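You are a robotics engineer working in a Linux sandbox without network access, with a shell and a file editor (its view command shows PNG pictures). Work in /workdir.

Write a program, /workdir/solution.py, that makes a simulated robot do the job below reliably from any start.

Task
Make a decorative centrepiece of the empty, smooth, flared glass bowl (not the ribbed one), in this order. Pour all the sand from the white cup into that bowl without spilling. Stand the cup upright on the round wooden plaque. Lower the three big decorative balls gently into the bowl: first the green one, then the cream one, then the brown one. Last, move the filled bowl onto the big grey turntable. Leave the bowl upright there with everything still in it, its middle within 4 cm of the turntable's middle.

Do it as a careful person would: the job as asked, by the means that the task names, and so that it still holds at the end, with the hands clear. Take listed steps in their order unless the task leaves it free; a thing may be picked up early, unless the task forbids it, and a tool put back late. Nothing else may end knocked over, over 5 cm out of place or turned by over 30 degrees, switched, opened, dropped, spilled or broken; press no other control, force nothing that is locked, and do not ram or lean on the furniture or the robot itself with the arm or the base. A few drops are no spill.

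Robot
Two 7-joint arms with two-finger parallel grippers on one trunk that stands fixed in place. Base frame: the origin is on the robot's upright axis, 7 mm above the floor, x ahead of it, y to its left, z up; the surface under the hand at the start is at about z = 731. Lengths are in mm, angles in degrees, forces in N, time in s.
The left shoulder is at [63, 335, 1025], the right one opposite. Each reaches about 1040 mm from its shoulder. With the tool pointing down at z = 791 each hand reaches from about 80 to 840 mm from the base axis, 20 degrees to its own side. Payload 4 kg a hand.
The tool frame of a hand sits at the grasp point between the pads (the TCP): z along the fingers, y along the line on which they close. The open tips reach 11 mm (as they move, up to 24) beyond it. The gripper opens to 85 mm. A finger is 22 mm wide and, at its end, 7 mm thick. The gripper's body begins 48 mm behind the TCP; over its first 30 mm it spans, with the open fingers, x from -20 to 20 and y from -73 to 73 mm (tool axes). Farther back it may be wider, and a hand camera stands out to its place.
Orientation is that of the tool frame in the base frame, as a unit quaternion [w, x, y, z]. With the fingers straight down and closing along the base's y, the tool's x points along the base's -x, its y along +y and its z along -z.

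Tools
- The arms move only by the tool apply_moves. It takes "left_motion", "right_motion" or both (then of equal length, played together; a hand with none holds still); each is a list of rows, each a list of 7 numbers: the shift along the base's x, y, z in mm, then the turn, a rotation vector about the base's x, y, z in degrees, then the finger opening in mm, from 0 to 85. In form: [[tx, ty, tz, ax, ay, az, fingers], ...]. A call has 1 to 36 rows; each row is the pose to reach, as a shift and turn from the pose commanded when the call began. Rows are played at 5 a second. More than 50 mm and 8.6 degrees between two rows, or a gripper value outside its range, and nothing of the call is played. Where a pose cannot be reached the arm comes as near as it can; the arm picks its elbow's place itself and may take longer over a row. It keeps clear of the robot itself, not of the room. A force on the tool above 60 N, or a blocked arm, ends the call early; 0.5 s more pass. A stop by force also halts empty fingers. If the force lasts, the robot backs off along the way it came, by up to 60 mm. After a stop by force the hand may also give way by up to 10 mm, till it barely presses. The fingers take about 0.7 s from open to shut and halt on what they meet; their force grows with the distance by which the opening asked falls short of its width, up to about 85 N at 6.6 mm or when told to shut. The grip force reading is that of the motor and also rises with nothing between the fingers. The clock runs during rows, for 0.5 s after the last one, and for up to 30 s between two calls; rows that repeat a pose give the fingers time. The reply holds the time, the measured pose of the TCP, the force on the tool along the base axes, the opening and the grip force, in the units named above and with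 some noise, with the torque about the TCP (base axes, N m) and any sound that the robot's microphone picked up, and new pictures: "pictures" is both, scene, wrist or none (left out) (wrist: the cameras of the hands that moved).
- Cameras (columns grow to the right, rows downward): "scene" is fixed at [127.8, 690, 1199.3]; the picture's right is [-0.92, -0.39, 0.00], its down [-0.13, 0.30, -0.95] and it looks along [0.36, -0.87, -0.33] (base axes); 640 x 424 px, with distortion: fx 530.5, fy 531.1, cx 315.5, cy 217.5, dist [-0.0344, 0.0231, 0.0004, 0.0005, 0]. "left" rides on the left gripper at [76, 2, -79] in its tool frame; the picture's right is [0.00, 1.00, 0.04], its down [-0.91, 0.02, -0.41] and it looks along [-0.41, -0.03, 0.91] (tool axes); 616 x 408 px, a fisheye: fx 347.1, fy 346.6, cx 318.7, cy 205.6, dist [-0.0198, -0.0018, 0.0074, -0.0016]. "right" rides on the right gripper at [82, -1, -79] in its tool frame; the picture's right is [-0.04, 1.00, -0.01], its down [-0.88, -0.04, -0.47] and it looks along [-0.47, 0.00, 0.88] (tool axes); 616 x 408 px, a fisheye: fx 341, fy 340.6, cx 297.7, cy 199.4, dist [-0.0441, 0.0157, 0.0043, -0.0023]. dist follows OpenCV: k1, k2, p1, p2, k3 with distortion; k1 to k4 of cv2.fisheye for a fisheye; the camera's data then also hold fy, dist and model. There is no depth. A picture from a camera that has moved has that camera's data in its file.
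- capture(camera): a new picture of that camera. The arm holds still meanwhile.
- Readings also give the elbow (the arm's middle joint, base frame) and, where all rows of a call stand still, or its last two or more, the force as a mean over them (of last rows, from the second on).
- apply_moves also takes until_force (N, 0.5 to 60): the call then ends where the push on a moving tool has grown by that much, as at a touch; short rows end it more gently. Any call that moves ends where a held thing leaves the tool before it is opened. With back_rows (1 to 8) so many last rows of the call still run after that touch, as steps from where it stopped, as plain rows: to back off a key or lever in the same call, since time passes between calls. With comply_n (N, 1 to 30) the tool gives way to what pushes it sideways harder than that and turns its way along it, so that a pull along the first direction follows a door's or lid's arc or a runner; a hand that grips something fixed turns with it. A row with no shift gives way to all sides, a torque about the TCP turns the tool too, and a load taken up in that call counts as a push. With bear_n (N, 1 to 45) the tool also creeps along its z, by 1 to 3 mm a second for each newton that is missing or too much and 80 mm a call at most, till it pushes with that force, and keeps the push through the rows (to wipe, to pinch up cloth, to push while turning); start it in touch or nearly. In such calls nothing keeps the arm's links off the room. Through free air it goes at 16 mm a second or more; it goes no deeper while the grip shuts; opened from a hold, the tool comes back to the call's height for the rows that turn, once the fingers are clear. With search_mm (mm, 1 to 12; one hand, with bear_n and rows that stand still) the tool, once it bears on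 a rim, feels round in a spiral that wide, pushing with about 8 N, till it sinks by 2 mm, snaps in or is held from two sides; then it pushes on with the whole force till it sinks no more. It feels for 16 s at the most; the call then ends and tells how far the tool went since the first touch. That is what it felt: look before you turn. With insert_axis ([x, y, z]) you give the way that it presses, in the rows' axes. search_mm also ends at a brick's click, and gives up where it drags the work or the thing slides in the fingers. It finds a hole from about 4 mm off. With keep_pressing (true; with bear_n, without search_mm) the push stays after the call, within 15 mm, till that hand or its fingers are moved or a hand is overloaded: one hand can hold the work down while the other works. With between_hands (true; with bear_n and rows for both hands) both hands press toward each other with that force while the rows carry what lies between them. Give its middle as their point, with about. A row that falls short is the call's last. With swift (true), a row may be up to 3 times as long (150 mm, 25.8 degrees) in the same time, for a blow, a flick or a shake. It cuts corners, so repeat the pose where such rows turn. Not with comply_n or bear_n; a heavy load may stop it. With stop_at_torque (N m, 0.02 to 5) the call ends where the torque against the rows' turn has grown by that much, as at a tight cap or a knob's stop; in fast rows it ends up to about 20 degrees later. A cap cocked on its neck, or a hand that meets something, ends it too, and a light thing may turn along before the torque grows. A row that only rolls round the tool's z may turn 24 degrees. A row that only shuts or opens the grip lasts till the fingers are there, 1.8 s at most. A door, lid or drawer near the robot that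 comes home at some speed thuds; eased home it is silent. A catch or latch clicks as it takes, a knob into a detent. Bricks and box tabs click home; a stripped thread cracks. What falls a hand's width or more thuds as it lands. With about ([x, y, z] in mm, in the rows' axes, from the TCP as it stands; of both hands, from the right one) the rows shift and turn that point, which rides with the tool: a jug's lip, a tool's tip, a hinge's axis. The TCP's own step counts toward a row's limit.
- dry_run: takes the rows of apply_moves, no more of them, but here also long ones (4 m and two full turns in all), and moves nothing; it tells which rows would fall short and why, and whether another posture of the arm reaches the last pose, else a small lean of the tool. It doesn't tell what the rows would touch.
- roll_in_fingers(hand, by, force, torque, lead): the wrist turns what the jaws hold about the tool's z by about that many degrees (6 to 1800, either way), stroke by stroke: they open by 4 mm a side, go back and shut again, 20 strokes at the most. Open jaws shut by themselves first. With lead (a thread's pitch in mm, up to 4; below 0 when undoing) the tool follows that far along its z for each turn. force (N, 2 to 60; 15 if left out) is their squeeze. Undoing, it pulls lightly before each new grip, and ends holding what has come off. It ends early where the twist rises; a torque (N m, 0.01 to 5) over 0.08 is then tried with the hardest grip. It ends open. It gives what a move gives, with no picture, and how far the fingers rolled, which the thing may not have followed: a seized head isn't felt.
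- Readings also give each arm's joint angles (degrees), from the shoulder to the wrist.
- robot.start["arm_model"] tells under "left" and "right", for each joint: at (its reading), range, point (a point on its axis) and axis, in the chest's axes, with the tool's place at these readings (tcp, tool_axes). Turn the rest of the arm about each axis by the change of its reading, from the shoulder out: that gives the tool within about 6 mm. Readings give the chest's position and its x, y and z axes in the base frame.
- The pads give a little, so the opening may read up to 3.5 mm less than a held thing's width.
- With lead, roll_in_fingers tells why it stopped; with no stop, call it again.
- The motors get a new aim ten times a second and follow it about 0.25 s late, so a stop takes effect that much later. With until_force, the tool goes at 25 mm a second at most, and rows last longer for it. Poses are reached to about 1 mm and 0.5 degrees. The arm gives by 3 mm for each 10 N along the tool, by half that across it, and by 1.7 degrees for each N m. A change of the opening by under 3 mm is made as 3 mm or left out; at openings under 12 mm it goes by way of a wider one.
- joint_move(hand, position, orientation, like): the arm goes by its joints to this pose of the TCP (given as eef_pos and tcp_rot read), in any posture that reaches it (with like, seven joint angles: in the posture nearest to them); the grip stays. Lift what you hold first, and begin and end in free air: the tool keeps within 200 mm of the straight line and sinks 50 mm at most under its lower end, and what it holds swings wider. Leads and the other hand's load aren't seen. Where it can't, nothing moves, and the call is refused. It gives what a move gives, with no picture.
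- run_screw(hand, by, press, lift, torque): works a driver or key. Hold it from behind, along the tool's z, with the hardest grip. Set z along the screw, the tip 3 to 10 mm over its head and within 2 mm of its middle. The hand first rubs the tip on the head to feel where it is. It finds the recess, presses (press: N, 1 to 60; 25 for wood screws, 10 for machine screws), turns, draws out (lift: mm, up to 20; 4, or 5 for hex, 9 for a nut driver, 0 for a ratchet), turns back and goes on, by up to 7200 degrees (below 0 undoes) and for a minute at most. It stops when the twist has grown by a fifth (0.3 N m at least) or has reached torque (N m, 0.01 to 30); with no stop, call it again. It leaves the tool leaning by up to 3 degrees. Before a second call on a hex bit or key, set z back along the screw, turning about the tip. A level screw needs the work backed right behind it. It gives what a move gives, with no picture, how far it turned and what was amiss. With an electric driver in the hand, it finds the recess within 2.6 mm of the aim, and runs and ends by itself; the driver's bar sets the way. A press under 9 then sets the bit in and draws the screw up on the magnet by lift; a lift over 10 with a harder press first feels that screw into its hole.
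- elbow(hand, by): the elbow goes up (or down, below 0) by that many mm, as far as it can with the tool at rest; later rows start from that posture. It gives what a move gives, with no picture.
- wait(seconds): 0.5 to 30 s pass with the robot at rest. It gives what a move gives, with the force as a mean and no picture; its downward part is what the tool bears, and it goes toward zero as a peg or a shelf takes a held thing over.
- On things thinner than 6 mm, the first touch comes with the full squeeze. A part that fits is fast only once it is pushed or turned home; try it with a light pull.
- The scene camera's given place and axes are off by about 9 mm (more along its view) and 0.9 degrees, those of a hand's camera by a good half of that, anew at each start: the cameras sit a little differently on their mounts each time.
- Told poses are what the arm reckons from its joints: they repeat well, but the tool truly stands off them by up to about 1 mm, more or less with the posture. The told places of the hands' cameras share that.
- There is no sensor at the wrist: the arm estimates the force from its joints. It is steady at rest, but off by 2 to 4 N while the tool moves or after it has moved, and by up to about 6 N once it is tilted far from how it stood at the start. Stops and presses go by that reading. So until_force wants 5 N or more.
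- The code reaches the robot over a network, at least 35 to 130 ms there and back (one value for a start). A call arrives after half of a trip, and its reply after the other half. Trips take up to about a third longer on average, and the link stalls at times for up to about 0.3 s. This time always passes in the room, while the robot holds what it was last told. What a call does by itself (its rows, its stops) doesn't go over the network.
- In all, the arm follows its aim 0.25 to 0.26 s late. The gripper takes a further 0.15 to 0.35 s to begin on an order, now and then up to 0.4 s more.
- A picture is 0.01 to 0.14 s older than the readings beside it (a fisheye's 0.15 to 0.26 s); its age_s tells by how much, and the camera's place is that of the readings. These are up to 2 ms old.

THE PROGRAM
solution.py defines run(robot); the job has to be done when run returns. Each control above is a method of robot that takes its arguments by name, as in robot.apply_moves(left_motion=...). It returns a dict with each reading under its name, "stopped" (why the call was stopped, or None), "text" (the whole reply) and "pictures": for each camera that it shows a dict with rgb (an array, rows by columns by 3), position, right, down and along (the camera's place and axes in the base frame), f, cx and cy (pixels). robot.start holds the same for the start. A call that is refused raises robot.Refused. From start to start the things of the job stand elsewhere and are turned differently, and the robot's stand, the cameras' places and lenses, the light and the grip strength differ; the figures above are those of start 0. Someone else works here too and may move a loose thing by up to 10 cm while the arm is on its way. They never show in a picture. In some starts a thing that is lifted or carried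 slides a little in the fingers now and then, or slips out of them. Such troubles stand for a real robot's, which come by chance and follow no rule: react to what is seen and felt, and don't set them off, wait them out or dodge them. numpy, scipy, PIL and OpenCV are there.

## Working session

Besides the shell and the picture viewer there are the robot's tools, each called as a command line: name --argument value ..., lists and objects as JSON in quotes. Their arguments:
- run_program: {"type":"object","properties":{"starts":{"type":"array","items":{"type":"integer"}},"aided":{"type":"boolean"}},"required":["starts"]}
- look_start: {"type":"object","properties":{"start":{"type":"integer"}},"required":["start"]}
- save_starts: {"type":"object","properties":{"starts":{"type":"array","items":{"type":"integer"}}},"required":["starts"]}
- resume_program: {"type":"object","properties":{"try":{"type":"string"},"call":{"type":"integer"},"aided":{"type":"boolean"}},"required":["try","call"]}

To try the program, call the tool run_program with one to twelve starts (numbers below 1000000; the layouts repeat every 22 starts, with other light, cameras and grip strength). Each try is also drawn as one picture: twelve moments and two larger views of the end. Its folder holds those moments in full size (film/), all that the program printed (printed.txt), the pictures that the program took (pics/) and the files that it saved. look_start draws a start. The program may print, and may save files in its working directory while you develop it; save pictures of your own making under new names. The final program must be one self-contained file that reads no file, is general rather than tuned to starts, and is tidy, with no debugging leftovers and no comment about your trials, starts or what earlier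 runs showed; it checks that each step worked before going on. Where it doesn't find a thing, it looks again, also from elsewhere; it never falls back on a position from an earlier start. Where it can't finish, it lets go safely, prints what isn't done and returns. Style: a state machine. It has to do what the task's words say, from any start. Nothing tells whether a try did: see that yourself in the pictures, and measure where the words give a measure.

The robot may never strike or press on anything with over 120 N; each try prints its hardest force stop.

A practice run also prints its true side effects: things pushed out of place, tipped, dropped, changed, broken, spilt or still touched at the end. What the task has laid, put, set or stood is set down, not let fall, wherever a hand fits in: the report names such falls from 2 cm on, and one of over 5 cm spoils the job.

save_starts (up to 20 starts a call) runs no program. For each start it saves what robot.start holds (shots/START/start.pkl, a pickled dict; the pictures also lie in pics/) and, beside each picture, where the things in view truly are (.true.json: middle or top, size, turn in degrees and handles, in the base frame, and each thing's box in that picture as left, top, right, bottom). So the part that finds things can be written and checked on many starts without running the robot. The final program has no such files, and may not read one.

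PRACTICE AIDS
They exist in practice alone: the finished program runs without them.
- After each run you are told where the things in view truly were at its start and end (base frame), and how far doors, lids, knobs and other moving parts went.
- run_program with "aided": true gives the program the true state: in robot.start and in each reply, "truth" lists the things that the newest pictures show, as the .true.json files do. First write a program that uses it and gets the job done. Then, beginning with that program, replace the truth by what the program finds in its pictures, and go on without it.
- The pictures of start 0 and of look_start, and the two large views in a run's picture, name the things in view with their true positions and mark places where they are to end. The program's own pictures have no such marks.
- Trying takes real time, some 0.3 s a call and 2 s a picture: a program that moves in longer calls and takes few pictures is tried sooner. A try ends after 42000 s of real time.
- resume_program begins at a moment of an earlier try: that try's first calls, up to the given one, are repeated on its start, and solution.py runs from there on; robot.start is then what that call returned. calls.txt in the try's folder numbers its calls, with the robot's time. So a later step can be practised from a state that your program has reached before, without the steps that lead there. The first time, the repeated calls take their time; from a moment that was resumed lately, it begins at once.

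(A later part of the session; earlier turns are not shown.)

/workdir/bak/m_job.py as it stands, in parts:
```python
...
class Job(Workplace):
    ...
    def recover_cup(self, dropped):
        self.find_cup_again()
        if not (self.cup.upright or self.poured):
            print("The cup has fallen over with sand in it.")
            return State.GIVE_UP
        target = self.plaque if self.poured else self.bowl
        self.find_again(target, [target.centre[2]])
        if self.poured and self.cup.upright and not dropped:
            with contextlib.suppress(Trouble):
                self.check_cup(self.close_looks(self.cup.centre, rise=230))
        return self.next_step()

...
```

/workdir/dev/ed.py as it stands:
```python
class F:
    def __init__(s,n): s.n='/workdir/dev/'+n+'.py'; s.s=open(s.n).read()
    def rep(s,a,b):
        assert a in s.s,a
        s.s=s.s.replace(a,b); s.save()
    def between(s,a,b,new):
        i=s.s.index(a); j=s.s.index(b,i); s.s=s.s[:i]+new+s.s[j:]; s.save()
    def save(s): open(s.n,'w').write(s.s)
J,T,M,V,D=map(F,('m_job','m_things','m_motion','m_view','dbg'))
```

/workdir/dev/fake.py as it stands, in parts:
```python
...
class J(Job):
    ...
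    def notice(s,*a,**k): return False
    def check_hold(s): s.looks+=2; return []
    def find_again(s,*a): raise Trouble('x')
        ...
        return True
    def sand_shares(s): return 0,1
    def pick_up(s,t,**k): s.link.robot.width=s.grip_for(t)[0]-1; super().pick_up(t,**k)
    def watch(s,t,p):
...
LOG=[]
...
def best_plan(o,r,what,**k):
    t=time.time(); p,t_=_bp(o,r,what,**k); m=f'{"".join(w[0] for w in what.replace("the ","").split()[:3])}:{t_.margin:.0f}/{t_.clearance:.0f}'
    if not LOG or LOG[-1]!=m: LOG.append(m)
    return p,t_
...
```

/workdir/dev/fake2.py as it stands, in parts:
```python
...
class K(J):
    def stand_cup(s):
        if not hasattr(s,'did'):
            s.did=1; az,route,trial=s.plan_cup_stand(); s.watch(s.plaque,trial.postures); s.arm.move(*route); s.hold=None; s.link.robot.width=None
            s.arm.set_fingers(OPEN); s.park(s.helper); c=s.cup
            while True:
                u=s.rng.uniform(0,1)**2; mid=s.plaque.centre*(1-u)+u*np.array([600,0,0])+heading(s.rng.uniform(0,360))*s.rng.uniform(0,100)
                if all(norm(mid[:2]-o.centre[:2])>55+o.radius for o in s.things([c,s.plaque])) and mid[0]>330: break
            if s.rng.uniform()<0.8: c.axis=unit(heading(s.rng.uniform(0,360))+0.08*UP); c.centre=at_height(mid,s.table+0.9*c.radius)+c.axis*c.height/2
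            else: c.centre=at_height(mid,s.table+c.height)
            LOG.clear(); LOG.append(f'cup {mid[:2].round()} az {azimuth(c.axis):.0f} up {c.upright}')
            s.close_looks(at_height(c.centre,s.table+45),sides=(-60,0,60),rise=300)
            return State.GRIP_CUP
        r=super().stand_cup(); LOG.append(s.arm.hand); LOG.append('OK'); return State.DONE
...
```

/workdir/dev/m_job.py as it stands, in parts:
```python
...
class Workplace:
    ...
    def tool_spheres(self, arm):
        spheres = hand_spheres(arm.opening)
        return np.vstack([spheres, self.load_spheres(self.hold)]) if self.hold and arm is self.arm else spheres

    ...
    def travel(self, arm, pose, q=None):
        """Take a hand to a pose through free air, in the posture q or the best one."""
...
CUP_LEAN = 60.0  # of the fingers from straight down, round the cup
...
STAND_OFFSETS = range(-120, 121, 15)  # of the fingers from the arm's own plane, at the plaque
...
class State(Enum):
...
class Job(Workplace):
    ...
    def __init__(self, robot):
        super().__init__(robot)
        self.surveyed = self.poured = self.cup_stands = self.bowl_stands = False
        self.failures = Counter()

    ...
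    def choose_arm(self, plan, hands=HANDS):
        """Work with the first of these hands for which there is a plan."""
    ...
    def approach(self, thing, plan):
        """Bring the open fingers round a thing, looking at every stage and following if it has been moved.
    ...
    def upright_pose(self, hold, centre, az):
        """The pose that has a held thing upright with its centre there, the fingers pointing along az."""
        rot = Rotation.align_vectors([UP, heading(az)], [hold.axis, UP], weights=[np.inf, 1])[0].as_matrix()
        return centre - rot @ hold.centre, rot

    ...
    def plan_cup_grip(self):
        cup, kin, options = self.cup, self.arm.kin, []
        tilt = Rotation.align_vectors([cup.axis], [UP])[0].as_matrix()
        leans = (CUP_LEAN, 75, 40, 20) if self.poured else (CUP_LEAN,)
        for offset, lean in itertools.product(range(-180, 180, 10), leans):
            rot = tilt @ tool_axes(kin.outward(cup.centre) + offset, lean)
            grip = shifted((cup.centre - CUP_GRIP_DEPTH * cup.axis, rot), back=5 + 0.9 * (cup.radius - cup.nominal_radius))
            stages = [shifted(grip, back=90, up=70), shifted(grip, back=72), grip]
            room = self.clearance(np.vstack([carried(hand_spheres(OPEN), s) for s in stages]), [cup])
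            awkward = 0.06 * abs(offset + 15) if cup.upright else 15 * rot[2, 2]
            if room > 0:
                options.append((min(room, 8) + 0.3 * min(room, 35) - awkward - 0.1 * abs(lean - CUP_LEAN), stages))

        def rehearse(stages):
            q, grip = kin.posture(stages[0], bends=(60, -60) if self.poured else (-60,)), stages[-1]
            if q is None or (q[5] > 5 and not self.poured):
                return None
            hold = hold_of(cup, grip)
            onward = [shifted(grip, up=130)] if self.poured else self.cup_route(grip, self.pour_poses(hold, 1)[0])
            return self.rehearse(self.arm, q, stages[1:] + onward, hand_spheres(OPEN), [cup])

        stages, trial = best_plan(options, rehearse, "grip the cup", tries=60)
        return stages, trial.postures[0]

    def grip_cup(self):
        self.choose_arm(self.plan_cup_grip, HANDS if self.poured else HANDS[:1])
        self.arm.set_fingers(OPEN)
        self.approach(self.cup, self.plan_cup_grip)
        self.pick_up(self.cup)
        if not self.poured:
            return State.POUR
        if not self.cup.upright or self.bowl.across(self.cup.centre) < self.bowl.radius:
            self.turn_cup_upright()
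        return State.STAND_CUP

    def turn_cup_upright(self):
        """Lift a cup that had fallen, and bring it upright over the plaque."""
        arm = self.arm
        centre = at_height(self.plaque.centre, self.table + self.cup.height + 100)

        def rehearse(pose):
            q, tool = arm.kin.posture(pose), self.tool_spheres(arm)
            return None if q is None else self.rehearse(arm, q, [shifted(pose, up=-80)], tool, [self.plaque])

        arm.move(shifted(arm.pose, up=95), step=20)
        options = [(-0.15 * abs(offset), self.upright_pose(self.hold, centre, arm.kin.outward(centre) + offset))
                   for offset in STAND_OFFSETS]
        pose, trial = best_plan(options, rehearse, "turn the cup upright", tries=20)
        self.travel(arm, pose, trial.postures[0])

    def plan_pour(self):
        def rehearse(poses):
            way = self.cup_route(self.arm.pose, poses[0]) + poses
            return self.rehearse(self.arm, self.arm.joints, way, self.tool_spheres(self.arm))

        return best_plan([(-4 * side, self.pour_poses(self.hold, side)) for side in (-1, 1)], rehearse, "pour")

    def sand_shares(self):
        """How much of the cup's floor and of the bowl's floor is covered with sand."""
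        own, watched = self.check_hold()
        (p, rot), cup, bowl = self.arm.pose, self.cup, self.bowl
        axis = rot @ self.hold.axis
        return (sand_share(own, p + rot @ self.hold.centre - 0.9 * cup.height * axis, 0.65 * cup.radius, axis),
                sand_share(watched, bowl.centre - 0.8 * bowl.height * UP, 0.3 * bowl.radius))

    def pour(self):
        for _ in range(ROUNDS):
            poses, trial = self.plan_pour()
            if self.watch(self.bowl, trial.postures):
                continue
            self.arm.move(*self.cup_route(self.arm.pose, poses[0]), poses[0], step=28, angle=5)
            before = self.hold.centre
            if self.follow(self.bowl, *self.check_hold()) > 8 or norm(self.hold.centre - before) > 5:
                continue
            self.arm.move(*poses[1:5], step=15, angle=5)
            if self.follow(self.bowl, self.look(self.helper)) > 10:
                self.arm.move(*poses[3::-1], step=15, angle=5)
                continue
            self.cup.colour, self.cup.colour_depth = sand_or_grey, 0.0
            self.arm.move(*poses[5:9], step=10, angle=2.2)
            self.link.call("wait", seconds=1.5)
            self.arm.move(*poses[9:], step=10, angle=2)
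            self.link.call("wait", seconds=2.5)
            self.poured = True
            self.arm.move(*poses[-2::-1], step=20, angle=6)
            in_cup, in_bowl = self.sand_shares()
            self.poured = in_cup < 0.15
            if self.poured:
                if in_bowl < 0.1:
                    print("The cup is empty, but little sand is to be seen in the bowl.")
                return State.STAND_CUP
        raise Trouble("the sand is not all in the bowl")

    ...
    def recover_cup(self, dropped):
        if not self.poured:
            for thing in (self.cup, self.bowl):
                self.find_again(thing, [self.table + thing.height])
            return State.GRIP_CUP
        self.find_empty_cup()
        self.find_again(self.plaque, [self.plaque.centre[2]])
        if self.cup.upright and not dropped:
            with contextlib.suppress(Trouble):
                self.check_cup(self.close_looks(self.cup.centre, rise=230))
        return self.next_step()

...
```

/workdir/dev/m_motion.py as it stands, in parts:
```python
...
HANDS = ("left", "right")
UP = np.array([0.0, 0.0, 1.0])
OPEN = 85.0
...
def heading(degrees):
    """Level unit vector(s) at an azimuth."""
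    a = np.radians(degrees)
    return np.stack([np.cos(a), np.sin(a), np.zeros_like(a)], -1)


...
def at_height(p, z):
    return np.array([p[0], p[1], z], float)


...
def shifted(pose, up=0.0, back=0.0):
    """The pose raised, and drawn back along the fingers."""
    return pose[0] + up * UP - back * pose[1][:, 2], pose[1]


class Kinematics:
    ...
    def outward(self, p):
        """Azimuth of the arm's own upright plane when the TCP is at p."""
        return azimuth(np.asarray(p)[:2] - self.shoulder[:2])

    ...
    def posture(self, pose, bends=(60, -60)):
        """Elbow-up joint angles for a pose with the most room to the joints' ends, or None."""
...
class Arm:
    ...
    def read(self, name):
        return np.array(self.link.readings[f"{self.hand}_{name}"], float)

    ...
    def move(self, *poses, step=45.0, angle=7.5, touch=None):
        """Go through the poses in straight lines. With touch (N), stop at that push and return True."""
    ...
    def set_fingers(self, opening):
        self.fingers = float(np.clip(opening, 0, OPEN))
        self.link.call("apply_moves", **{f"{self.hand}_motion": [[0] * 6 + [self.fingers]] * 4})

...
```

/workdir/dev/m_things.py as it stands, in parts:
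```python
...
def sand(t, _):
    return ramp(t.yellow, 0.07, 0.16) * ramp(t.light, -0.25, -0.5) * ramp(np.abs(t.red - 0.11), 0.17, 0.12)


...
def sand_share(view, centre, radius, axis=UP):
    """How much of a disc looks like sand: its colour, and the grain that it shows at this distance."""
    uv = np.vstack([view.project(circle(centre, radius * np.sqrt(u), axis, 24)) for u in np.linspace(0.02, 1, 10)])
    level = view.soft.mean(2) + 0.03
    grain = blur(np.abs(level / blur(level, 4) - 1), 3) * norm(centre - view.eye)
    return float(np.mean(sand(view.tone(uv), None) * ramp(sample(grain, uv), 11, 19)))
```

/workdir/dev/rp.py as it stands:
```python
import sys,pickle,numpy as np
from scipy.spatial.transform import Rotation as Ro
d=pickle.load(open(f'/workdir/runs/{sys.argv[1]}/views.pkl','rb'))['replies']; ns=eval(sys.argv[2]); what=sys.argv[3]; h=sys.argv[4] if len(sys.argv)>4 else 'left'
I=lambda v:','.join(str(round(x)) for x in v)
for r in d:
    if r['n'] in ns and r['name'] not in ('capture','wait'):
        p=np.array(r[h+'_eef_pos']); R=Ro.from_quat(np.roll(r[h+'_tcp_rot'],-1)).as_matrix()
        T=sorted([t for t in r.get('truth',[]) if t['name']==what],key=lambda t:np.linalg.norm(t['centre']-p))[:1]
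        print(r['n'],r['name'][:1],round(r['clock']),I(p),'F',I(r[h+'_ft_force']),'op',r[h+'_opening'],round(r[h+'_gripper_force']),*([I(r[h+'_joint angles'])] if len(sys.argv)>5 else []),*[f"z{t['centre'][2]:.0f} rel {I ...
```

run_program --starts '[0,1,2,4,5,7,9,11,12,17,19,20]' --aided true

```text
start 0: the program ran to its end; ended at 275 s after 133 calls; force stops 0; side effects: none; picture: runs/023_start0/film.png
truly, at the start (base frame, mm): sand cup middle [356.0, 110.0, 773.0], turned -59.0 degrees; flared bowl middle [702.0, 85.0, 777.0], turned -89.0 degrees; round wooden plaque middle [468.0, -310.0, 737.0], turned 144.0 degrees; decorative ball middle [499.0, 85.0, 764.0], turned -19.0 degrees; decorative ball middle [397.0, -9.0, 764.0], turned -86.0 degrees; decorative ball middle [438.0, -167.0, 764.0], turned -60.0 degrees; turntable top [699.0, -238.0, 757.0], turned -89.0 degrees
truly, at the end (base frame, mm): sand cup middle [467.0, -308.0, 784.0], turned -32.0 degrees; flared bowl middle [702.0, 85.0, 777.0], turned -89.0 degrees; round wooden plaque middle [468.0, -310.0, 737.0], turned 144.0 degrees; decorative ball middle [499.0, 85.0, 764.0], turned -19.0 degrees; decorative ball middle [397.0, -9.0, 764.0], turned -86.0 degrees; decorative ball middle [436.0, -166.0, 764.0], turned -60.0 degrees; turntable top [699.0, -238.0, 757.0], turned -88.0 degrees; turntable plate middle [699.0, -238.0, 753.0], turned to 0.1 degrees (shut 0.0, open 360.0); painting turntable middle [699.0, -238.0, 739.0], turned -89.0 degrees; sanding block middle [616.0, -523.0, 746.0], turned -44.0 degrees; outlet switch middle [749.0, -497.0, 769.0], turned to 14.0 degrees (shut -14.0, open 14.0)
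truly, parts that move: black can trigger turns from 0 (shut) to 17 (open) degrees: -0 at the start, -0 to -0 on the way, -0 at the end; turntable plate turns from 0 (shut) to 360 (open) degrees: 0 at the start, 0 to 0.1 on the way, 0.1 at the end; outlet switch turns from -14 (shut) to 14 (open) degrees: 14 at the start, 14 to 14 on the way, 14 at the end; loaded glue stick slides from 0 (shut) to 97 (open) mm: 29.2 at the start, 29.2 to 29.2 on the way, 29.2 at the end; wire stand turns from 0 (shut) to 60 (open) degrees: 0 at the start, 0 to 0 on the way, 0 at the end; glue gun trigger turns from 0 (shut) to 18 (open) degrees: -0 at the start, -0 to -0 on the way, -0 at the end
STAND_CUP: dropped by hook

start 1: the program ran to its end; ended at 259 s after 130 calls; force stops 0; side effects: none; picture: runs/023_start1/film.png
truly, at the start (base frame, mm): sand cup middle [521.0, 453.0, 832.0], turned -45.0 degrees; flared bowl middle [798.0, 64.0, 836.0], turned -93.0 degrees; round wooden plaque middle [502.0, -293.0, 794.0], turned -35.0 degrees; decorative ball middle [552.0, 124.0, 823.0], turned -155.0 degrees; decorative ball middle [483.0, -4.0, 823.0], turned -79.0 degrees; decorative ball middle [505.0, -136.0, 823.0], turned -93.0 degrees; turntable top [768.0, -276.0, 815.0], turned -93.0 degrees
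truly, at the end (base frame, mm): sand cup middle [505.0, -294.0, 844.0], turned -60.0 degrees; flared bowl middle [798.0, 64.0, 836.0], turned -94.0 degrees; round wooden plaque middle [502.0, -294.0, 794.0], turned -35.0 degrees; decorative ball middle [552.0, 124.0, 823.0], turned -155.0 degrees; decorative ball middle [483.0, -4.0, 823.0], turned -79.0 degrees; decorative ball middle [505.0, -136.0, 823.0], turned -93.0 degrees; turntable top [768.0, -276.0, 815.0], turned -93.0 degrees; turntable plate middle [768.0, -276.0, 811.0], turned to 0.0 degrees (shut 0.0, open 360.0); painting turntable middle [768.0, -276.0, 796.0], turned -93.0 degrees; sanding block middle [649.0, -579.0, 803.0], turned 17.0 degrees
truly, parts that move: turntable plate turns from 0 (shut) to 360 (open) degrees: 0 at the start, 0 to 0 on the way, 0 at the end; outlet switch turns from -14 (shut) to 14 (open) degrees: 14 at the start, 14 to 14 on the way, 14 at the end; black can trigger turns from 0 (shut) to 17 (open) degrees: -0 at the start, -0 to -0 on the way, -0 at the end; loaded glue stick slides from 0 (shut) to 103 (open) mm: 30.8 at the start, 30.8 to 30.8 on the way, 30.8 at the end; wire stand turns from 0 (shut) to 60 (open) degrees: 0.4 at the start, 0.4 to 0.4 on the way, 0.4 at the end; glue gun trigger turns from 0 (shut) to 18 (open) degrees: -0 at the start, -0 to -0 on the way, -0 at the end
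STAND_CUP: dropped by hook

start 2: the program ran to its end; ended at 265 s after 129 calls; force stops 0; side effects: none; picture: runs/023_start2/film.png
truly, at the start (base frame, mm): sand cup middle [425.0, 90.0, 788.0], turned 12.0 degrees; flared bowl middle [675.0, -70.0, 792.0], turned 178.0 degrees; round wooden plaque middle [495.0, -464.0, 752.0], turned -25.0 degrees; decorative ball middle [549.0, 77.0, 779.0], turned -20.0 degrees; decorative ball middle [459.0, -91.0, 779.0], turned -79.0 degrees; decorative ball middle [498.0, -245.0, 779.0], turned -5.0 degrees; turntable top [716.0, -337.0, 772.0], turned -94.0 degrees; black can trigger middle [790.0, -190.0, 941.0], turned to -0.0 degrees (shut 0.0, open 17.0); ribbed bowl middle [765.0, 190.0, 789.0], turned -94.0 degrees; black spray paint can middle [761.0, -182.0, 857.0], turned 165.0 degrees
truly, at the end (base frame, mm): sand cup middle [496.0, -460.0, 799.0], turned 134.0 degrees; flared bowl middle [676.0, -69.0, 792.0], turned 178.0 degrees; round wooden plaque middle [495.0, -464.0, 752.0], turned -25.0 degrees; decorative ball middle [549.0, 77.0, 779.0], turned -20.0 degrees; decorative ball middle [459.0, -91.0, 779.0], turned -79.0 degrees; decorative ball middle [498.0, -245.0, 779.0], turned -5.0 degrees; turntable top [716.0, -337.0, 772.0], turned -94.0 degrees; turntable plate middle [716.0, -337.0, 768.0], turned to 0.0 degrees (shut 0.0, open 360.0); painting turntable middle [716.0, -337.0, 754.0], turned -94.0 degrees; sanding block middle [621.0, -628.0, 761.0], turned -10.0 degrees; outlet switch middle [739.0, -600.0, 783.0], turned to 14.0 degrees (shut -14.0, open 14.0); black spray paint can middle [761.0, -182.0, 857.0], turned 165.0 degrees; black can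 trigger middle [790.0, -190.0, 941.0], turned to -0.0 degrees (shut 0.0, open 17.0); art brush middle [640.0, -729.0, 751.0], turned -6.0 degrees; glue gun plug middle [815.0, -605.0, 786.0], turned -94.0 degrees; art brush middle [627.0, -768.0, 751.0], turned -2.0 degrees
truly, parts that move: black can trigger turns from 0 (shut) to 17 (open) degrees: -0 at the start, -0 to -0 on the way, -0 at the end; turntable plate turns from 0 (shut) to 360 (open) degrees: 0 at the start, 0 to 0 on the way, 0 at the end; loaded glue stick slides from 0 (shut) to 97 (open) mm: 29.2 at the start, 29.2 to 29.2 on the way, 29.2 at the end; wire stand turns from 0 (shut) to 60 (open) degrees: -0 at the start, -0 to -0 on the way, -0 at the end; glue gun trigger turns from 0 (shut) to 18 (open) degrees: -0 at the start, -0 to -0 on the way, -0 at the end; outlet switch turns from -14 (shut) to 14 (open) degrees: 14 at the start, 14 to 14 on the way, 14 at the end
STAND_CUP: dropped by hook

start 4: the program ran to its end; ended at 260 s after 126 calls; force stops 0; side effects: none; picture: runs/023_start4/film.png
truly, at the start (base frame, mm): sand cup middle [423.0, 418.0, 845.0], turned -151.0 degrees; flared bowl middle [730.0, 113.0, 850.0], turned -86.0 degrees; round wooden plaque middle [404.0, -362.0, 807.0], turned -117.0 degrees; decorative ball middle [526.0, 156.0, 836.0], turned -10.0 degrees; decorative ball middle [421.0, 115.0, 836.0], turned 153.0 degrees; decorative ball middle [501.0, -176.0, 836.0], turned 38.0 degrees; turntable top [740.0, -237.0, 828.0], turned -86.0 degrees
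truly, at the end (base frame, mm): sand cup middle [402.0, -359.0, 858.0], turned 121.0 degrees; flared bowl middle [730.0, 112.0, 850.0], turned -86.0 degrees; round wooden plaque middle [404.0, -362.0, 807.0], turned -117.0 degrees; decorative ball middle [526.0, 156.0, 836.0], turned -10.0 degrees; decorative ball middle [421.0, 115.0, 836.0], turned 153.0 degrees; decorative ball middle [501.0, -176.0, 836.0], turned 38.0 degrees; turntable top [740.0, -237.0, 828.0], turned -86.0 degrees; turntable plate middle [740.0, -237.0, 824.0], turned to 0.0 degrees (shut 0.0, open 360.0); sanding block middle [649.0, -589.0, 816.0], turned 1.0 degrees
truly, parts that move: turntable plate turns from 0 (shut) to 360 (open) degrees: 0 at the start, 0 to 0 on the way, 0 at the end; outlet switch turns from -14 (shut) to 14 (open) degrees: 14 at the start, 14 to 14 on the way, 14 at the end; black can trigger turns from 0 (shut) to 17 (open) degrees: -0 at the start, -0 to -0 on the way, -0 at the end; loaded glue stick slides from 0 (shut) to 105 (open) mm: 31.6 at the start, 31.6 to 31.6 on the way, 31.6 at the end; wire stand turns from 0 (shut) to 60 (open) degrees: 0.3 at the start, 0.3 to 0.3 on the way, 0.3 at the end; glue gun trigger turns from 0 (shut) to 18 (open) degrees: -0 at the start, -0 to -0 on the way, -0 at the end
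STAND_CUP: dropped by hook

start 5: the program ran to its end; ended at 250 s after 124 calls; force stops 0; side effects: none; picture: runs/023_start5/film.png
truly, at the start (base frame, mm): sand cup middle [410.0, 395.0, 830.0], turned -67.0 degrees; flared bowl middle [685.0, 126.0, 835.0], turned -104.0 degrees; round wooden plaque middle [545.0, -314.0, 792.0], turned -118.0 degrees; decorative ball middle [497.0, 216.0, 821.0], turned 143.0 degrees; decorative ball middle [461.0, 48.0, 821.0], turned -151.0 degrees; decorative ball middle [494.0, -128.0, 821.0], turned -73.0 degrees; turntable top [774.0, -163.0, 814.0], turned -86.0 degrees
truly, at the end (base frame, mm): sand cup middle [546.0, -312.0, 843.0], turned 5.0 degrees; flared bowl middle [685.0, 126.0, 835.0], turned -104.0 degrees; round wooden plaque middle [545.0, -314.0, 792.0], turned -118.0 degrees; decorative ball middle [497.0, 216.0, 821.0], turned 143.0 degrees; decorative ball middle [461.0, 48.0, 821.0], turned -151.0 degrees; decorative ball middle [494.0, -128.0, 821.0], turned -73.0 degrees; turntable top [774.0, -163.0, 814.0], turned -86.0 degrees; turntable plate middle [774.0, -163.0, 809.0], turned to 0.0 degrees (shut 0.0, open 360.0); sanding block middle [664.0, -526.0, 802.0], turned 12.0 degrees; outlet switch middle [840.0, -437.0, 826.0], turned to 14.0 degrees (shut -14.0, open 14.0)
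truly, parts that move: black can trigger turns from 0 (shut) to 17 (open) degrees: -0 at the start, -0 to -0 on the way, -0 at the end; turntable plate turns from 0 (shut) to 360 (open) degrees: 0 at the start, 0 to 0 on the way, 0 at the end; outlet switch turns from -14 (shut) to 14 (open) degrees: 14 at the start, 14 to 14 on the way, 14 at the end; loaded glue stick slides from 0 (shut) to 103 (open) mm: 31 at the start, 31 to 31 on the way, 31 at the end; wire stand turns from 0 (shut) to 60 (open) degrees: 0.3 at the start, 0.3 to 0.3 on the way, 0.3 at the end; glue gun trigger turns from 0 (shut) to 18 (open) degrees: -0 at the start, -0 to -0 on the way, -0 at the end
STAND_CUP: dropped by hook

start 7: the program ran to its end; ended at 250 s after 126 calls; force stops 0; side effects: none; picture: runs/023_start7/film.png
truly, at the start (base frame, mm): sand cup middle [379.0, 264.0, 844.0], turned 154.0 degrees; flared bowl middle [736.0, 161.0, 849.0], turned -88.0 degrees; round wooden plaque middle [494.0, -374.0, 805.0], turned -28.0 degrees; decorative ball middle [540.0, 267.0, 835.0], turned 109.0 degrees; decorative ball middle [371.0, 146.0, 835.0], turned 126.0 degrees; decorative ball middle [442.0, -99.0, 835.0], turned 60.0 degrees; turntable top [737.0, -190.0, 827.0], turned -88.0 degrees
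truly, at the end (base frame, mm): sand cup middle [496.0, -376.0, 857.0], turned 63.0 degrees; flared bowl middle [736.0, 161.0, 849.0], turned -88.0 degrees; round wooden plaque middle [494.0, -374.0, 805.0], turned -28.0 degrees; decorative ball middle [540.0, 267.0, 835.0], turned 109.0 degrees; decorative ball middle [371.0, 146.0, 835.0], turned 126.0 degrees; decorative ball middle [442.0, -99.0, 835.0], turned 60.0 degrees; turntable top [737.0, -190.0, 827.0], turned -88.0 degrees; turntable plate middle [737.0, -190.0, 823.0], turned to 0.0 degrees (shut 0.0, open 360.0); painting turntable middle [737.0, -190.0, 808.0], turned -88.0 degrees; sanding block middle [624.0, -584.0, 815.0], turned -1.0 degrees; outlet switch middle [794.0, -471.0, 840.0], turned to 14.0 degrees (shut -14.0, open 14.0); art brush middle [702.0, -622.0, 804.0], turned 0.0 degrees
truly, parts that move: turntable plate turns from 0 (shut) to 360 (open) degrees: 0 at the start, 0 to 0 on the way, 0 at the end; outlet switch turns from -14 (shut) to 14 (open) degrees: 14 at the start, 14 to 14 on the way, 14 at the end; black can trigger turns from 0 (shut) to 17 (open) degrees: -0 at the start, -0 to -0 on the way, -0 at the end; loaded glue stick slides from 0 (shut) to 106 (open) mm: 31.7 at the start, 31.7 to 31.7 on the way, 31.7 at the end; wire stand turns from 0 (shut) to 60 (open) degrees: 0.3 at the start, 0.3 to 0.3 on the way, 0.3 at the end; glue gun trigger turns from 0 (shut) to 18 (open) degrees: -0 at the start, -0 to -0 on the way, -0 at the end
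STAND_CUP: dropped by hook

start 9: the program ran to its end; ended at 331 s after 146 calls; force stops 0; side effects: sand cup tipped; sand cup was dropped, not set down; picture: runs/023_start9/film.png
truly, at the start (base frame, mm): sand cup middle [457.0, 309.0, 770.0], turned -125.0 degrees; flared bowl middle [776.0, 55.0, 774.0], turned -95.0 degrees; round wooden plaque middle [528.0, -323.0, 735.0], turned 129.0 degrees; decorative ball middle [622.0, 226.0, 761.0], turned 83.0 degrees; decorative ball middle [486.0, 122.0, 761.0], turned -41.0 degrees; decorative ball middle [568.0, -191.0, 761.0], turned -93.0 degrees; turntable top [736.0, -258.0, 754.0], turned -95.0 degrees
truly, at the end (base frame, mm): sand cup middle [668.0, -96.0, 761.0], turned -76.0 degrees; flared bowl middle [776.0, 55.0, 774.0], turned -95.0 degrees; round wooden plaque middle [528.0, -323.0, 735.0], turned 129.0 degrees; decorative ball middle [622.0, 226.0, 761.0], turned 83.0 degrees; decorative ball middle [486.0, 122.0, 761.0], turned -41.0 degrees; decorative ball middle [568.0, -191.0, 761.0], turned -93.0 degrees; turntable top [736.0, -258.0, 754.0], turned -95.0 degrees
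truly, parts that move: turntable plate turns from 0 (shut) to 360 (open) degrees: -0 at the start, -0 to -0 on the way, -0 at the end; black can trigger turns from 0 (shut) to 17 (open) degrees: -0 at the start, -0 to -0 on the way, -0 at the end; loaded glue stick slides from 0 (shut) to 95 (open) mm: 28.5 at the start, 28.5 to 28.5 on the way, 28.5 at the end; glue gun trigger turns from 0 (shut) to 18 (open) degrees: -0 at the start, -0 to -0 on the way, -0 at the end; wire stand turns from 0 (shut) to 60 (open) degrees: 0 at the start, 0 to 0 on the way, 0 at the end; outlet switch turns from -14 (shut) to 14 (open) degrees: 14 at the start, 14 to 14 on the way, 14 at the end
STAND_CUP: dropped by hook
GRIP_CUP: there is no clear way to grip the cup
GRIP_CUP: there is no clear way to grip the cup
GRIP_CUP: there is no clear way to grip the cup
GRIP_CUP: there is no clear way to grip the cup
Not done: stand the cup on the plaque; lower the green ball into the bowl; lower the cream ball into the bowl; lower the brown ball into the bowl; move the bowl onto the turntable

start 11: the program ran to its end; ended at 363 s after 181 calls; force stops 0; side effects: sand cup tipped; sand cup was dropped, not set down; picture: runs/023_start11/film.png
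truly, at the start (base frame, mm): sand cup middle [488.0, 452.0, 837.0], turned -139.0 degrees; flared bowl middle [810.0, 96.0, 842.0], turned -87.0 degrees; round wooden plaque middle [496.0, -350.0, 799.0], turned -100.0 degrees; decorative ball middle [589.0, 237.0, 828.0], turned -176.0 degrees; decorative ball middle [536.0, -49.0, 828.0], turned 0.0 degrees; decorative ball middle [576.0, -170.0, 828.0], turned 167.0 degrees; turntable top [817.0, -250.0, 821.0], turned -87.0 degrees
truly, at the end (base frame, mm): sand cup middle [809.0, 85.0, 862.0], turned -11.0 degrees; flared bowl middle [810.0, 96.0, 842.0], turned -87.0 degrees; round wooden plaque middle [496.0, -350.0, 799.0], turned -100.0 degrees; decorative ball middle [589.0, 237.0, 828.0], turned -176.0 degrees; decorative ball middle [536.0, -49.0, 828.0], turned 0.0 degrees; decorative ball middle [576.0, -170.0, 828.0], turned 167.0 degrees; turntable top [817.0, -250.0, 821.0], turned -87.0 degrees
truly, parts that move: turntable plate turns from 0 (shut) to 360 (open) degrees: -0 at the start, -0 to -0 on the way, -0 at the end; black can trigger turns from 0 (shut) to 17 (open) degrees: -0 at the start, -0 to -0 on the way, -0 at the end; loaded glue stick slides from 0 (shut) to 104 (open) mm: 31.2 at the start, 31.2 to 31.2 on the way, 31.2 at the end; wire stand turns from 0 (shut) to 60 (open) degrees: 0.3 at the start, 0.3 to 0.3 on the way, 0.3 at the end; glue gun trigger turns from 0 (shut) to 18 (open) degrees: -0 at the start, -0 to -0 on the way, -0 at the end
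POUR: stopped in row 12 (left hand): the held thing left the tool; the commanded pose is now the measured one
GRIP_CUP: there is no clear way to grip the cup
GRIP_CUP: the white cup does not stay in its place
GRIP_CUP: the white cup does not stay in its place
GRIP_CUP: the white cup does not stay in its place
Not done: pour the sand into the bowl; stand the cup on the plaque; lower the green ball into the bowl; lower the cream ball into the bowl; lower the brown ball into the bowl; move the bowl onto the turntable

start 12: the program ran to its end; ended at 251 s after 121 calls; force stops 0; side effects: none; picture: runs/023_start12/film.png
truly, at the start (base frame, mm): sand cup middle [367.0, 238.0, 845.0], turned 4.0 degrees; flared bowl middle [730.0, 167.0, 850.0], turned -87.0 degrees; round wooden plaque middle [533.0, -224.0, 807.0], turned -37.0 degrees; decorative ball middle [528.0, 169.0, 836.0], turned -29.0 degrees; decorative ball middle [405.0, 45.0, 836.0], turned 27.0 degrees; decorative ball middle [442.0, -62.0, 836.0], turned 111.0 degrees; turntable top [737.0, -184.0, 829.0], turned -87.0 degrees
truly, at the end (base frame, mm): sand cup middle [532.0, -226.0, 858.0], turned 104.0 degrees; flared bowl middle [730.0, 166.0, 850.0], turned -87.0 degrees; round wooden plaque middle [533.0, -224.0, 807.0], turned -37.0 degrees; decorative ball middle [528.0, 169.0, 836.0], turned -29.0 degrees; decorative ball middle [405.0, 45.0, 836.0], turned 27.0 degrees; decorative ball middle [442.0, -62.0, 836.0], turned 111.0 degrees; turntable top [737.0, -184.0, 829.0], turned -87.0 degrees; turntable plate middle [737.0, -184.0, 824.0], turned to 0.0 degrees (shut 0.0, open 360.0); painting turntable middle [737.0, -184.0, 809.0], turned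 -87.0 degrees; sanding block middle [673.0, -506.0, 816.0], turned -13.0 degrees; outlet switch middle [798.0, -464.0, 841.0], turned to 14.0 degrees (shut -14.0, open 14.0)
truly, parts that move: turntable plate turns from 0 (shut) to 360 (open) degrees: 0 at the start, 0 to 0 on the way, 0 at the end; outlet switch turns from -14 (shut) to 14 (open) degrees: 14 at the start, 14 to 14 on the way, 14 at the end; black can trigger turns from 0 (shut) to 17 (open) degrees: -0 at the start, -0 to -0 on the way, -0 at the end; loaded glue stick slides from 0 (shut) to 106 (open) mm: 31.7 at the start, 31.7 to 31.7 on the way, 31.7 at the end; wire stand turns from 0 (shut) to 60 (open) degrees: 0.3 at the start, 0.3 to 0.3 on the way, 0.3 at the end; glue gun trigger turns from 0 (shut) to 18 (open) degrees: -0 at the start, -0 to -0 on the way, -0 at the end
STAND_CUP: dropped by hook

start 17: the program ran to its end; ended at 274 s after 128 calls; force stops 0; side effects: none; picture: runs/023_start17/film.png
truly, at the start (base frame, mm): sand cup middle [473.0, 370.0, 748.0], turned -156.0 degrees; flared bowl middle [729.0, 4.0, 752.0], turned -95.0 degrees; round wooden plaque middle [519.0, -322.0, 714.0], turned -147.0 degrees; decorative ball middle [570.0, 25.0, 740.0], turned -22.0 degrees; decorative ball middle [443.0, -29.0, 740.0], turned -95.0 degrees; decorative ball middle [468.0, -152.0, 740.0], turned 94.0 degrees; turntable top [694.0, -302.0, 733.0], turned -95.0 degrees
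truly, at the end (base frame, mm): sand cup middle [520.0, -325.0, 759.0], turned -99.0 degrees; flared bowl middle [729.0, 5.0, 752.0], turned -95.0 degrees; round wooden plaque middle [521.0, -324.0, 714.0], turned -147.0 degrees; decorative ball middle [570.0, 25.0, 740.0], turned -22.0 degrees; decorative ball middle [443.0, -29.0, 740.0], turned -95.0 degrees; decorative ball middle [468.0, -152.0, 740.0], turned 94.0 degrees; turntable top [694.0, -302.0, 733.0], turned -95.0 degrees; turntable plate middle [694.0, -302.0, 729.0], turned to 0.0 degrees (shut 0.0, open 360.0); painting turntable middle [694.0, -302.0, 716.0], turned -95.0 degrees; sanding block middle [554.0, -594.0, 722.0], turned -26.0 degrees; outlet switch middle [715.0, -553.0, 744.0], turned to 14.0 degrees (shut -14.0, open 14.0); glue gun plug middle [787.0, -558.0, 747.0], turned -95.0 degrees
truly, parts that move: black can trigger turns from 0 (shut) to 17 (open) degrees: -0 at the start, -0 to -0 on the way, -0 at the end; turntable plate turns from 0 (shut) to 360 (open) degrees: 0 at the start, 0 to 0 on the way, 0 at the end; outlet switch turns from -14 (shut) to 14 (open) degrees: 14 at the start, 14 to 14 on the way, 14 at the end; loaded glue stick slides from 0 (shut) to 93 (open) mm: 27.8 at the start, 27.8 to 27.8 on the way, 27.8 at the end; wire stand turns from 0 (shut) to 60 (open) degrees: 0 at the start, 0 to 0 on the way, 0 at the end; glue gun trigger turns from 0 (shut) to 18 (open) degrees: -0 at the start, -0 to -0 on the way, -0 at the end; gold can trigger turns from 0 (shut) to 17 (open) degrees: -0 at the start, -0 to -0 on the way, -0 at the end
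STAND_CUP: dropped by hook

start 19: the program ran to its end; ended at 270 s after 125 calls; force stops 0; side effects: none; picture: runs/023_start19/film.png
truly, at the start (base frame, mm): sand cup middle [502.0, 228.0, 761.0], turned -7.0 degrees; flared bowl middle [689.0, 175.0, 766.0], turned -83.0 degrees; round wooden plaque middle [514.0, -214.0, 727.0], turned -75.0 degrees; decorative ball middle [533.0, 130.0, 753.0], turned 35.0 degrees; decorative ball middle [402.0, 66.0, 753.0], turned -112.0 degrees; decorative ball middle [437.0, -41.0, 753.0], turned 78.0 degrees; turntable top [713.0, -136.0, 747.0], turned -83.0 degrees
truly, at the end (base frame, mm): sand cup middle [513.0, -216.0, 773.0], turned 163.0 degrees; flared bowl middle [689.0, 176.0, 766.0], turned -83.0 degrees; round wooden plaque middle [514.0, -214.0, 727.0], turned -75.0 degrees; decorative ball middle [533.0, 130.0, 753.0], turned 35.0 degrees; decorative ball middle [402.0, 66.0, 753.0], turned -112.0 degrees; decorative ball middle [437.0, -41.0, 753.0], turned 78.0 degrees; turntable top [713.0, -136.0, 747.0], turned -83.0 degrees; turntable plate middle [713.0, -136.0, 742.0], turned to -0.0 degrees (shut 0.0, open 360.0); sanding block middle [611.0, -463.0, 735.0], turned 44.0 degrees; outlet switch middle [783.0, -381.0, 758.0], turned to 14.0 degrees (shut -14.0, open 14.0)
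truly, parts that move: turntable plate turns from 0 (shut) to 360 (open) degrees: -0 at the start, -0 to -0 on the way, -0 at the end; black can trigger turns from 0 (shut) to 17 (open) degrees: -0 at the start, -0 to -0 on the way, -0 at the end; outlet switch turns from -14 (shut) to 14 (open) degrees: 14 at the start, 14 to 14 on the way, 14 at the end; loaded glue stick slides from 0 (shut) to 94 (open) mm: 28.2 at the start, 28.2 to 28.2 on the way, 28.2 at the end; glue gun trigger turns from 0 (shut) to 18 (open) degrees: -0 at the start, -0 to -0 on the way, -0 at the end; wire stand turns from 0 (shut) to 60 (open) degrees: 0 at the start, 0 to 0 on the way, 0 at the end; gold can trigger turns from 0 (shut) to 17 (open) degrees: -0 at the start, -0 to -0 on the way, -0 at the end
STAND_CUP: dropped by hook

start 20: the program ran to its end; ended at 247 s after 123 calls; force stops 0; side effects: none; picture: runs/023_start20/film.png
truly, at the start (base frame, mm): sand cup middle [495.0, 259.0, 772.0], turned -111.0 degrees; flared bowl middle [700.0, -7.0, 776.0], turned 172.0 degrees; round wooden plaque middle [366.0, -404.0, 736.0], turned 110.0 degrees; decorative ball middle [533.0, 104.0, 763.0], turned -85.0 degrees; decorative ball middle [431.0, 83.0, 763.0], turned 95.0 degrees; decorative ball middle [458.0, -197.0, 763.0], turned -120.0 degrees; turntable top [681.0, -269.0, 757.0], turned -94.0 degrees
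truly, at the end (base frame, mm): sand cup middle [366.0, -404.0, 783.0], turned -159.0 degrees; flared bowl middle [701.0, -6.0, 776.0], turned 172.0 degrees; round wooden plaque middle [366.0, -404.0, 736.0], turned 110.0 degrees; decorative ball middle [533.0, 104.0, 763.0], turned -85.0 degrees; decorative ball middle [431.0, 83.0, 763.0], turned 95.0 degrees; decorative ball middle [458.0, -197.0, 763.0], turned -120.0 degrees; turntable top [681.0, -269.0, 757.0], turned -94.0 degrees; sanding block middle [530.0, -572.0, 745.0], turned -51.0 degrees; turntable plate middle [681.0, -269.0, 752.0], turned to -0.0 degrees (shut 0.0, open 360.0); outlet switch middle [706.0, -531.0, 768.0], turned to 14.0 degrees (shut -14.0, open 14.0)
truly, parts that move: black can trigger turns from 0 (shut) to 17 (open) degrees: -0 at the start, -0 to -0 on the way, -0 at the end; turntable plate turns from 0 (shut) to 360 (open) degrees: -0 at the start, -0 to -0 on the way, -0 at the end; loaded glue stick slides from 0 (shut) to 97 (open) mm: 29 at the start, 29 to 29 on the way, 29 at the end; glue gun trigger turns from 0 (shut) to 18 (open) degrees: -0 at the start, -0 to -0 on the way, -0 at the end; wire stand turns from 0 (shut) to 60 (open) degrees: 0 at the start, 0 to 0 on the way, 0 at the end; outlet switch turns from -14 (shut) to 14 (open) degrees: 14 at the start, 14 to 14 on the way, 14 at the end
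STAND_CUP: dropped by hook
```

```bash
cd /workdir/dev && for s in 0 1 2 4 5 7 9 12 17 19 20; do echo -n "$s: "; grep -h "DROP\|dropped v" /workdir/runs/023_start$s/log.txt | head -2| cut -d']' -f2- | cut -c1-130 | tr '\n' ' '; echo; done; grep -n "STATE\|!\|TRUE\|PRINT\|held" /workdir/runs/023_start11/log.txt | cut -c1-180 | head -12; python3 rp.py 023_start11 'range(38,64)' 'sand cup' left; grep -m3 -A1 "STATE recover" /workdir/runs/023_start11/log.txt | cut -c1-150
```

```text
0:  DROP way 14 19     dropped v [19, 20, 21] 0.88 [ 544.  -272.   763.4] [ 28.9 -48.5   8. ] tilt 82 [([544.0, -272.0, 763.0], 83)] 
1:  DROP roll 105     dropped v [21, 22, 23] 0.65 [796.7  52.7 859.7] [ 6.3 43.1 36.7] tilt 50 [([796.0, 53.0, 859.0], 53)] 
2:  DROP roll 45     dropped v [20, 21, 22] 0.84 [679.6 -98.1 811.9] [  2.  -17.9  54.1] tilt 18 [([679.0, -98.0, 813.0], 20)] 
4:  DROP roll 75     dropped v [18, 19, 20] 0.86 [732.9 102.1 870.7] [-13.5  46.9  29.5] tilt 59 [([733.0, 101.0, 872.0], 60)] 
5:  DROP roll 60     dropped v [18, 19, 20] 0.89 [684.5  92.8 859.5] [  2.1 -20.7  53. ] tilt 21 [([686.0, 96.0, 858.0], 25)] 
7:  DROP way 9 23     dropped v [19, 20, 21] 0.73 [628.9  49.6 835.3] [48.  29.4  8.8] tilt 81 [([629.0, 48.0, 834.0], 83)] 
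9:  DROP way 10 18     dropped v [19, 20, 21] 0.84 [667.5 -96.1 760.5] [54.2 16.6  6.2] tilt 84 [([668.0, -96.0, 761.0], 83)] 
12:  DROP roll 30     dropped v [18, 19, 20] 0.86 [741.6 139.8 873.2] [  6.9 -19.1  53.2] tilt 21 [([741.0, 139.0, 872.0], 22)] 
17:  DROP roll 45     dropped v [20, 21, 22] 0.79 [733.2 -23.4 776.5] [  4.1 -20.2  53.1] tilt 21 [([733.0, -23.0, 774.0], 23)] 
19:  DROP roll 105     dropped v [18, 19, 20] 0.80 [681.4 148.  791. ] [  1.8 -22.7  52.3] tilt 24 [([681.0, 149.0, 788.0], 24)] 
20:  DROP roll 15     dropped v [18, 19, 20] 0.78 [726.2   1.9 799. ] [17.8  7.6 53.6] tilt 20 [([728.0, 3.0, 798.0], 20)] 
1:[0 0s] STATE survey
11:[29 68s] STATE grip_cup
22:[42 107s] STATE pour
26:[50 119s]   held white cup v [13, 14] 0.67 d [0.7 0.7 1.5] tilt 0.2 err [-1.5 -1.   1.2] op 72.5 18.1
31:[56 136s]   ! apply_moves ['heard: thud', 'stopped in row 12 (left hand): the held thing left the tool'] [800.6 100.9 994.3] [ 1.1 -0.7 -2.2] 60.7
32:[56 136s] TRUE slid white cup apply_moves [105.4 -93.3   2.5] tilt 61 op 60.7 0.2
33:[56 136s] PRINT POUR: stopped in row 12 (left hand): the held thing left the tool; the commanded pose is now the measured one
34:[56 136s] STATE recover
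37:[72 162s] STATE grip_cup
38:[73 164s] PRINT GRIP_CUP: there is no clear way to grip the cup
39:[73 164s] STATE recover
42:[87 182s] STATE grip_cup
40 a 102 481,456,862 F 0,0,-3 op 80.5 0 z837 rel -17,0,19 t0
41 a 105 481,456,862 F 0,0,-2 op 72.5 18 z837 rel -17,0,20 t0
42 a 107 481,456,887 F 1,0,-4 op 72.5 18 z862 rel -17,0,20 t0
43 j 110 481,457,886 F 1,0,-4 op 72.5 18 z862 rel -17,1,20 t0
46 a 117 809,95,982 F 0,2,-2 op 72.5 18 z958 rel -16,0,20 t0
51 a 123 808,72,983 F 0,0,-3 op 72.5 18 z969 rel -17,0,20 t56
54 a 131 805,90,989 F 0,0,-2 op 72.5 17 z995 rel -16,0,20 t113
56 a 136 801,101,994 F 1,-1,-2 op 60.7 0 z865 rel 89,-93,23 t61
58 a 140 800,101,995 F 1,0,-2 op 85.1 0 z864 rel 89,-94,23 t61
59 j 143 800,101,994 F 1,-1,-2 op 85.1 0 z864 rel 90,-93,23 t61
60 j 144 778,109,1075 F 0,0,-1 op 85.1 0 z864 rel 149,-145,54 t61
61 j 150 718,175,1077 F 0,0,0 op 85.1 0 z864 rel -24,24,246 t61
[56 136s] STATE recover
[66 155s]    find white cup v [16, 17] 0.36@0 0.32@228 0.26@300 0.26@247 [717.9 187.6 882.2] r 37.9 err [-90.1 102.6 -38.8] truetilt 61
--
[73 164s] STATE recover
[81 175s]    find white cup v [20, 21] 0.39@0 0.32@382 0.30@22 0.29@361 [556.9 -24.2 883.1] r 38.0 err [-251.1 -109.2  -37.9] truetilt 61
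--
[111 226s] STATE recover
[119 240s]    find white cup v [31, 32] 0.38@0 0.31@14 0.30@15 0.28@28 [ 686.4 -161.9  883. ] r 38.0 err [-122.6 -246.9  -37. ] truetilt 62
```

```bash
cd /workdir/dev && python3 - <<'E'
from ed import *
J.rep("self.surveyed = self.poured =","self.surveyed = self.tipped = self.poured =")
J.rep("leans = (CUP_LEAN, 75, 40, 20) if self.poured else","leans = (CUP_LEAN, 75, 88, 40, 20) if self.tipped else")
J.rep("bends=(60, -60) if self.poured else","bends=(60, -60) if self.tipped else")
J.rep("(q[5] > 5 and not self.poured)","(q[5] > 5 and not self.tipped)")
J.rep("onward = [shifted(grip, up=130)] if self.poured else","onward = [shifted(grip, up=120)] if self.tipped else")
J.between("    def grip_cup(self):","    def plan_pour(self):",'''    def grip_cup(self):
        self.choose_arm(self.plan_cup_grip, HANDS if self.tipped else HANDS[:1])
        self.arm.set_fingers(OPEN)
        self.approach(self.cup, self.plan_cup_grip)
        self.pick_up(self.cup)
        if self.tipped:
            self.arm.move(shifted(self.arm.pose, up=95), step=20)
            self.poured = self.cup_is_empty(self.check_hold()[0])
        if not self.poured:
            return State.POUR
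        self.turn_cup_upright()
        return State.STAND_CUP

    def turn_cup_upright(self):
        """Bring a cup that has been taken up again, in whatever attitude, upright over the plaque."""
        arm = self.arm
        centre = at_height(self.plaque.centre, self.table + self.cup.height + 100)

        def rehearse(pose):
            q, tool = arm.kin.posture(pose), self.tool_spheres(arm)
            return None if q is None else self.rehearse(arm, q, [shifted(pose, up=-80)], tool, [self.plaque])

        options = [(-0.15 * abs(offset), self.upright_pose(self.hold, centre, arm.kin.outward(centre) + offset))
                   for offset in STAND_OFFSETS]
        pose, trial = best_plan(options, rehearse, "turn the cup upright", tries=20)
        self.travel(arm, pose, trial.postures[0])

''')
J.between("    def sand_shares(self):","    def pour(self):",'''    def cup_is_empty(self, view):
        """Whether the floor of the held cup shows no sand."""
        (p, rot), cup = self.arm.pose, self.cup
        axis = rot @ self.hold.axis
        return sand_share(view, p + rot @ self.hold.centre - 0.9 * cup.height * axis, 0.65 * cup.radius, axis) < 0.15

''')
J.rep("""            self.cup.colour, self.cup.colour_depth = sand_or_grey, 0.0
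""","""            self.tipped, self.cup.colour, self.cup.colour_depth = True, sand_or_grey, 0.0
""")
J.rep("""            self.poured = True
            self.arm.move(*poses[-2::-1], step=20, angle=6)
            in_cup, in_bowl = self.sand_shares()
            self.poured = in_cup < 0.15
            if self.poured:
                if in_bowl < 0.1:
""","""            self.arm.move(*poses[-2::-1], step=20, angle=6)
            own, watched = self.check_hold()
            self.poured = self.cup_is_empty(own)
            if self.poured:
                if sand_share(watched, self.bowl.centre - 0.8 * self.bowl.height * UP, 0.3 * self.bowl.radius) < 0.1:
""")
J.rep("""        if not self.poured:
            for thing in (self.cup, self.bowl):""","""        if not self.tipped:
            for thing in (self.cup, self.bowl):""")
J.rep("if self.cup.upright and not dropped:","if self.poured and self.cup.upright and not dropped:")
s=open('fake.py').read().replace("    def sand_shares(s): return 0,1\n","    def cup_is_empty(s,v): return True\n").replace("s.looks+=2; return []","s.looks+=2; return [None,None]").replace("LOG=[]\n","LOG=[]\nsand_share=lambda *a:1\n")
open('fake.py','w').write(s)
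s=open('fake2.py').read().replace("            LOG.clear(); LOG.append(f'cup","""            if s.rng.uniform()<0.5:
                steep=s.rng.uniform()<0.5; d=heading(s.rng.choice([90,-90])+s.rng.normal()*45); t=np.radians(58 if steep else 21)
                c.axis=d*np.sin(t)+UP*np.cos(t); mid=s.bowl.centre-24*UP+d*(-11 if steep else 28); c.centre=mid+c.axis*c.height/2
            LOG.clear(); LOG.append(f'tilt {np.degrees(np.arccos(c.axis[2])):.0f} cup""")
open('fake2.py','w').write(s)
E
time timeout 570 python3 fake2.py 'range(4)'
```

```text
14 tilt 21 cup [786. 140.] az 105 up False gc:36/9 GRIP_CUP: there is no clear way to turn the cup upright mm 15
2 tilt 21 cup [647. -71.] az -177 up False gc:59/3 GRIP_CUP: there is no clear way to turn the cup upright mm 12
5 tilt 21 cup [658. 135.] az 162 up False gc:28/10 GRIP_CUP: there is no clear way to turn the cup upright mm 6
17 tilt 21 cup [710.  25.] az 132 up False GRIP_CUP: there is no clear way to grip the cup mm 12
2 tilt 21 cup [650. -57.] az 153 up False gc:41/3 GRIP_CUP: there is no clear way to turn the cup upright mm 12
5 tilt 21 cup [668. 148.] az 129 up False gc:22/10 GRIP_CUP: there is no clear way to turn the cup upright mm 6
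19 tilt 21 cup [674. 199.] az 123 up False GRIP_CUP: there is no clear way to grip the cup mm 8
real	1m50.974s
user	1m50.092s
sys	0m0.185s
```

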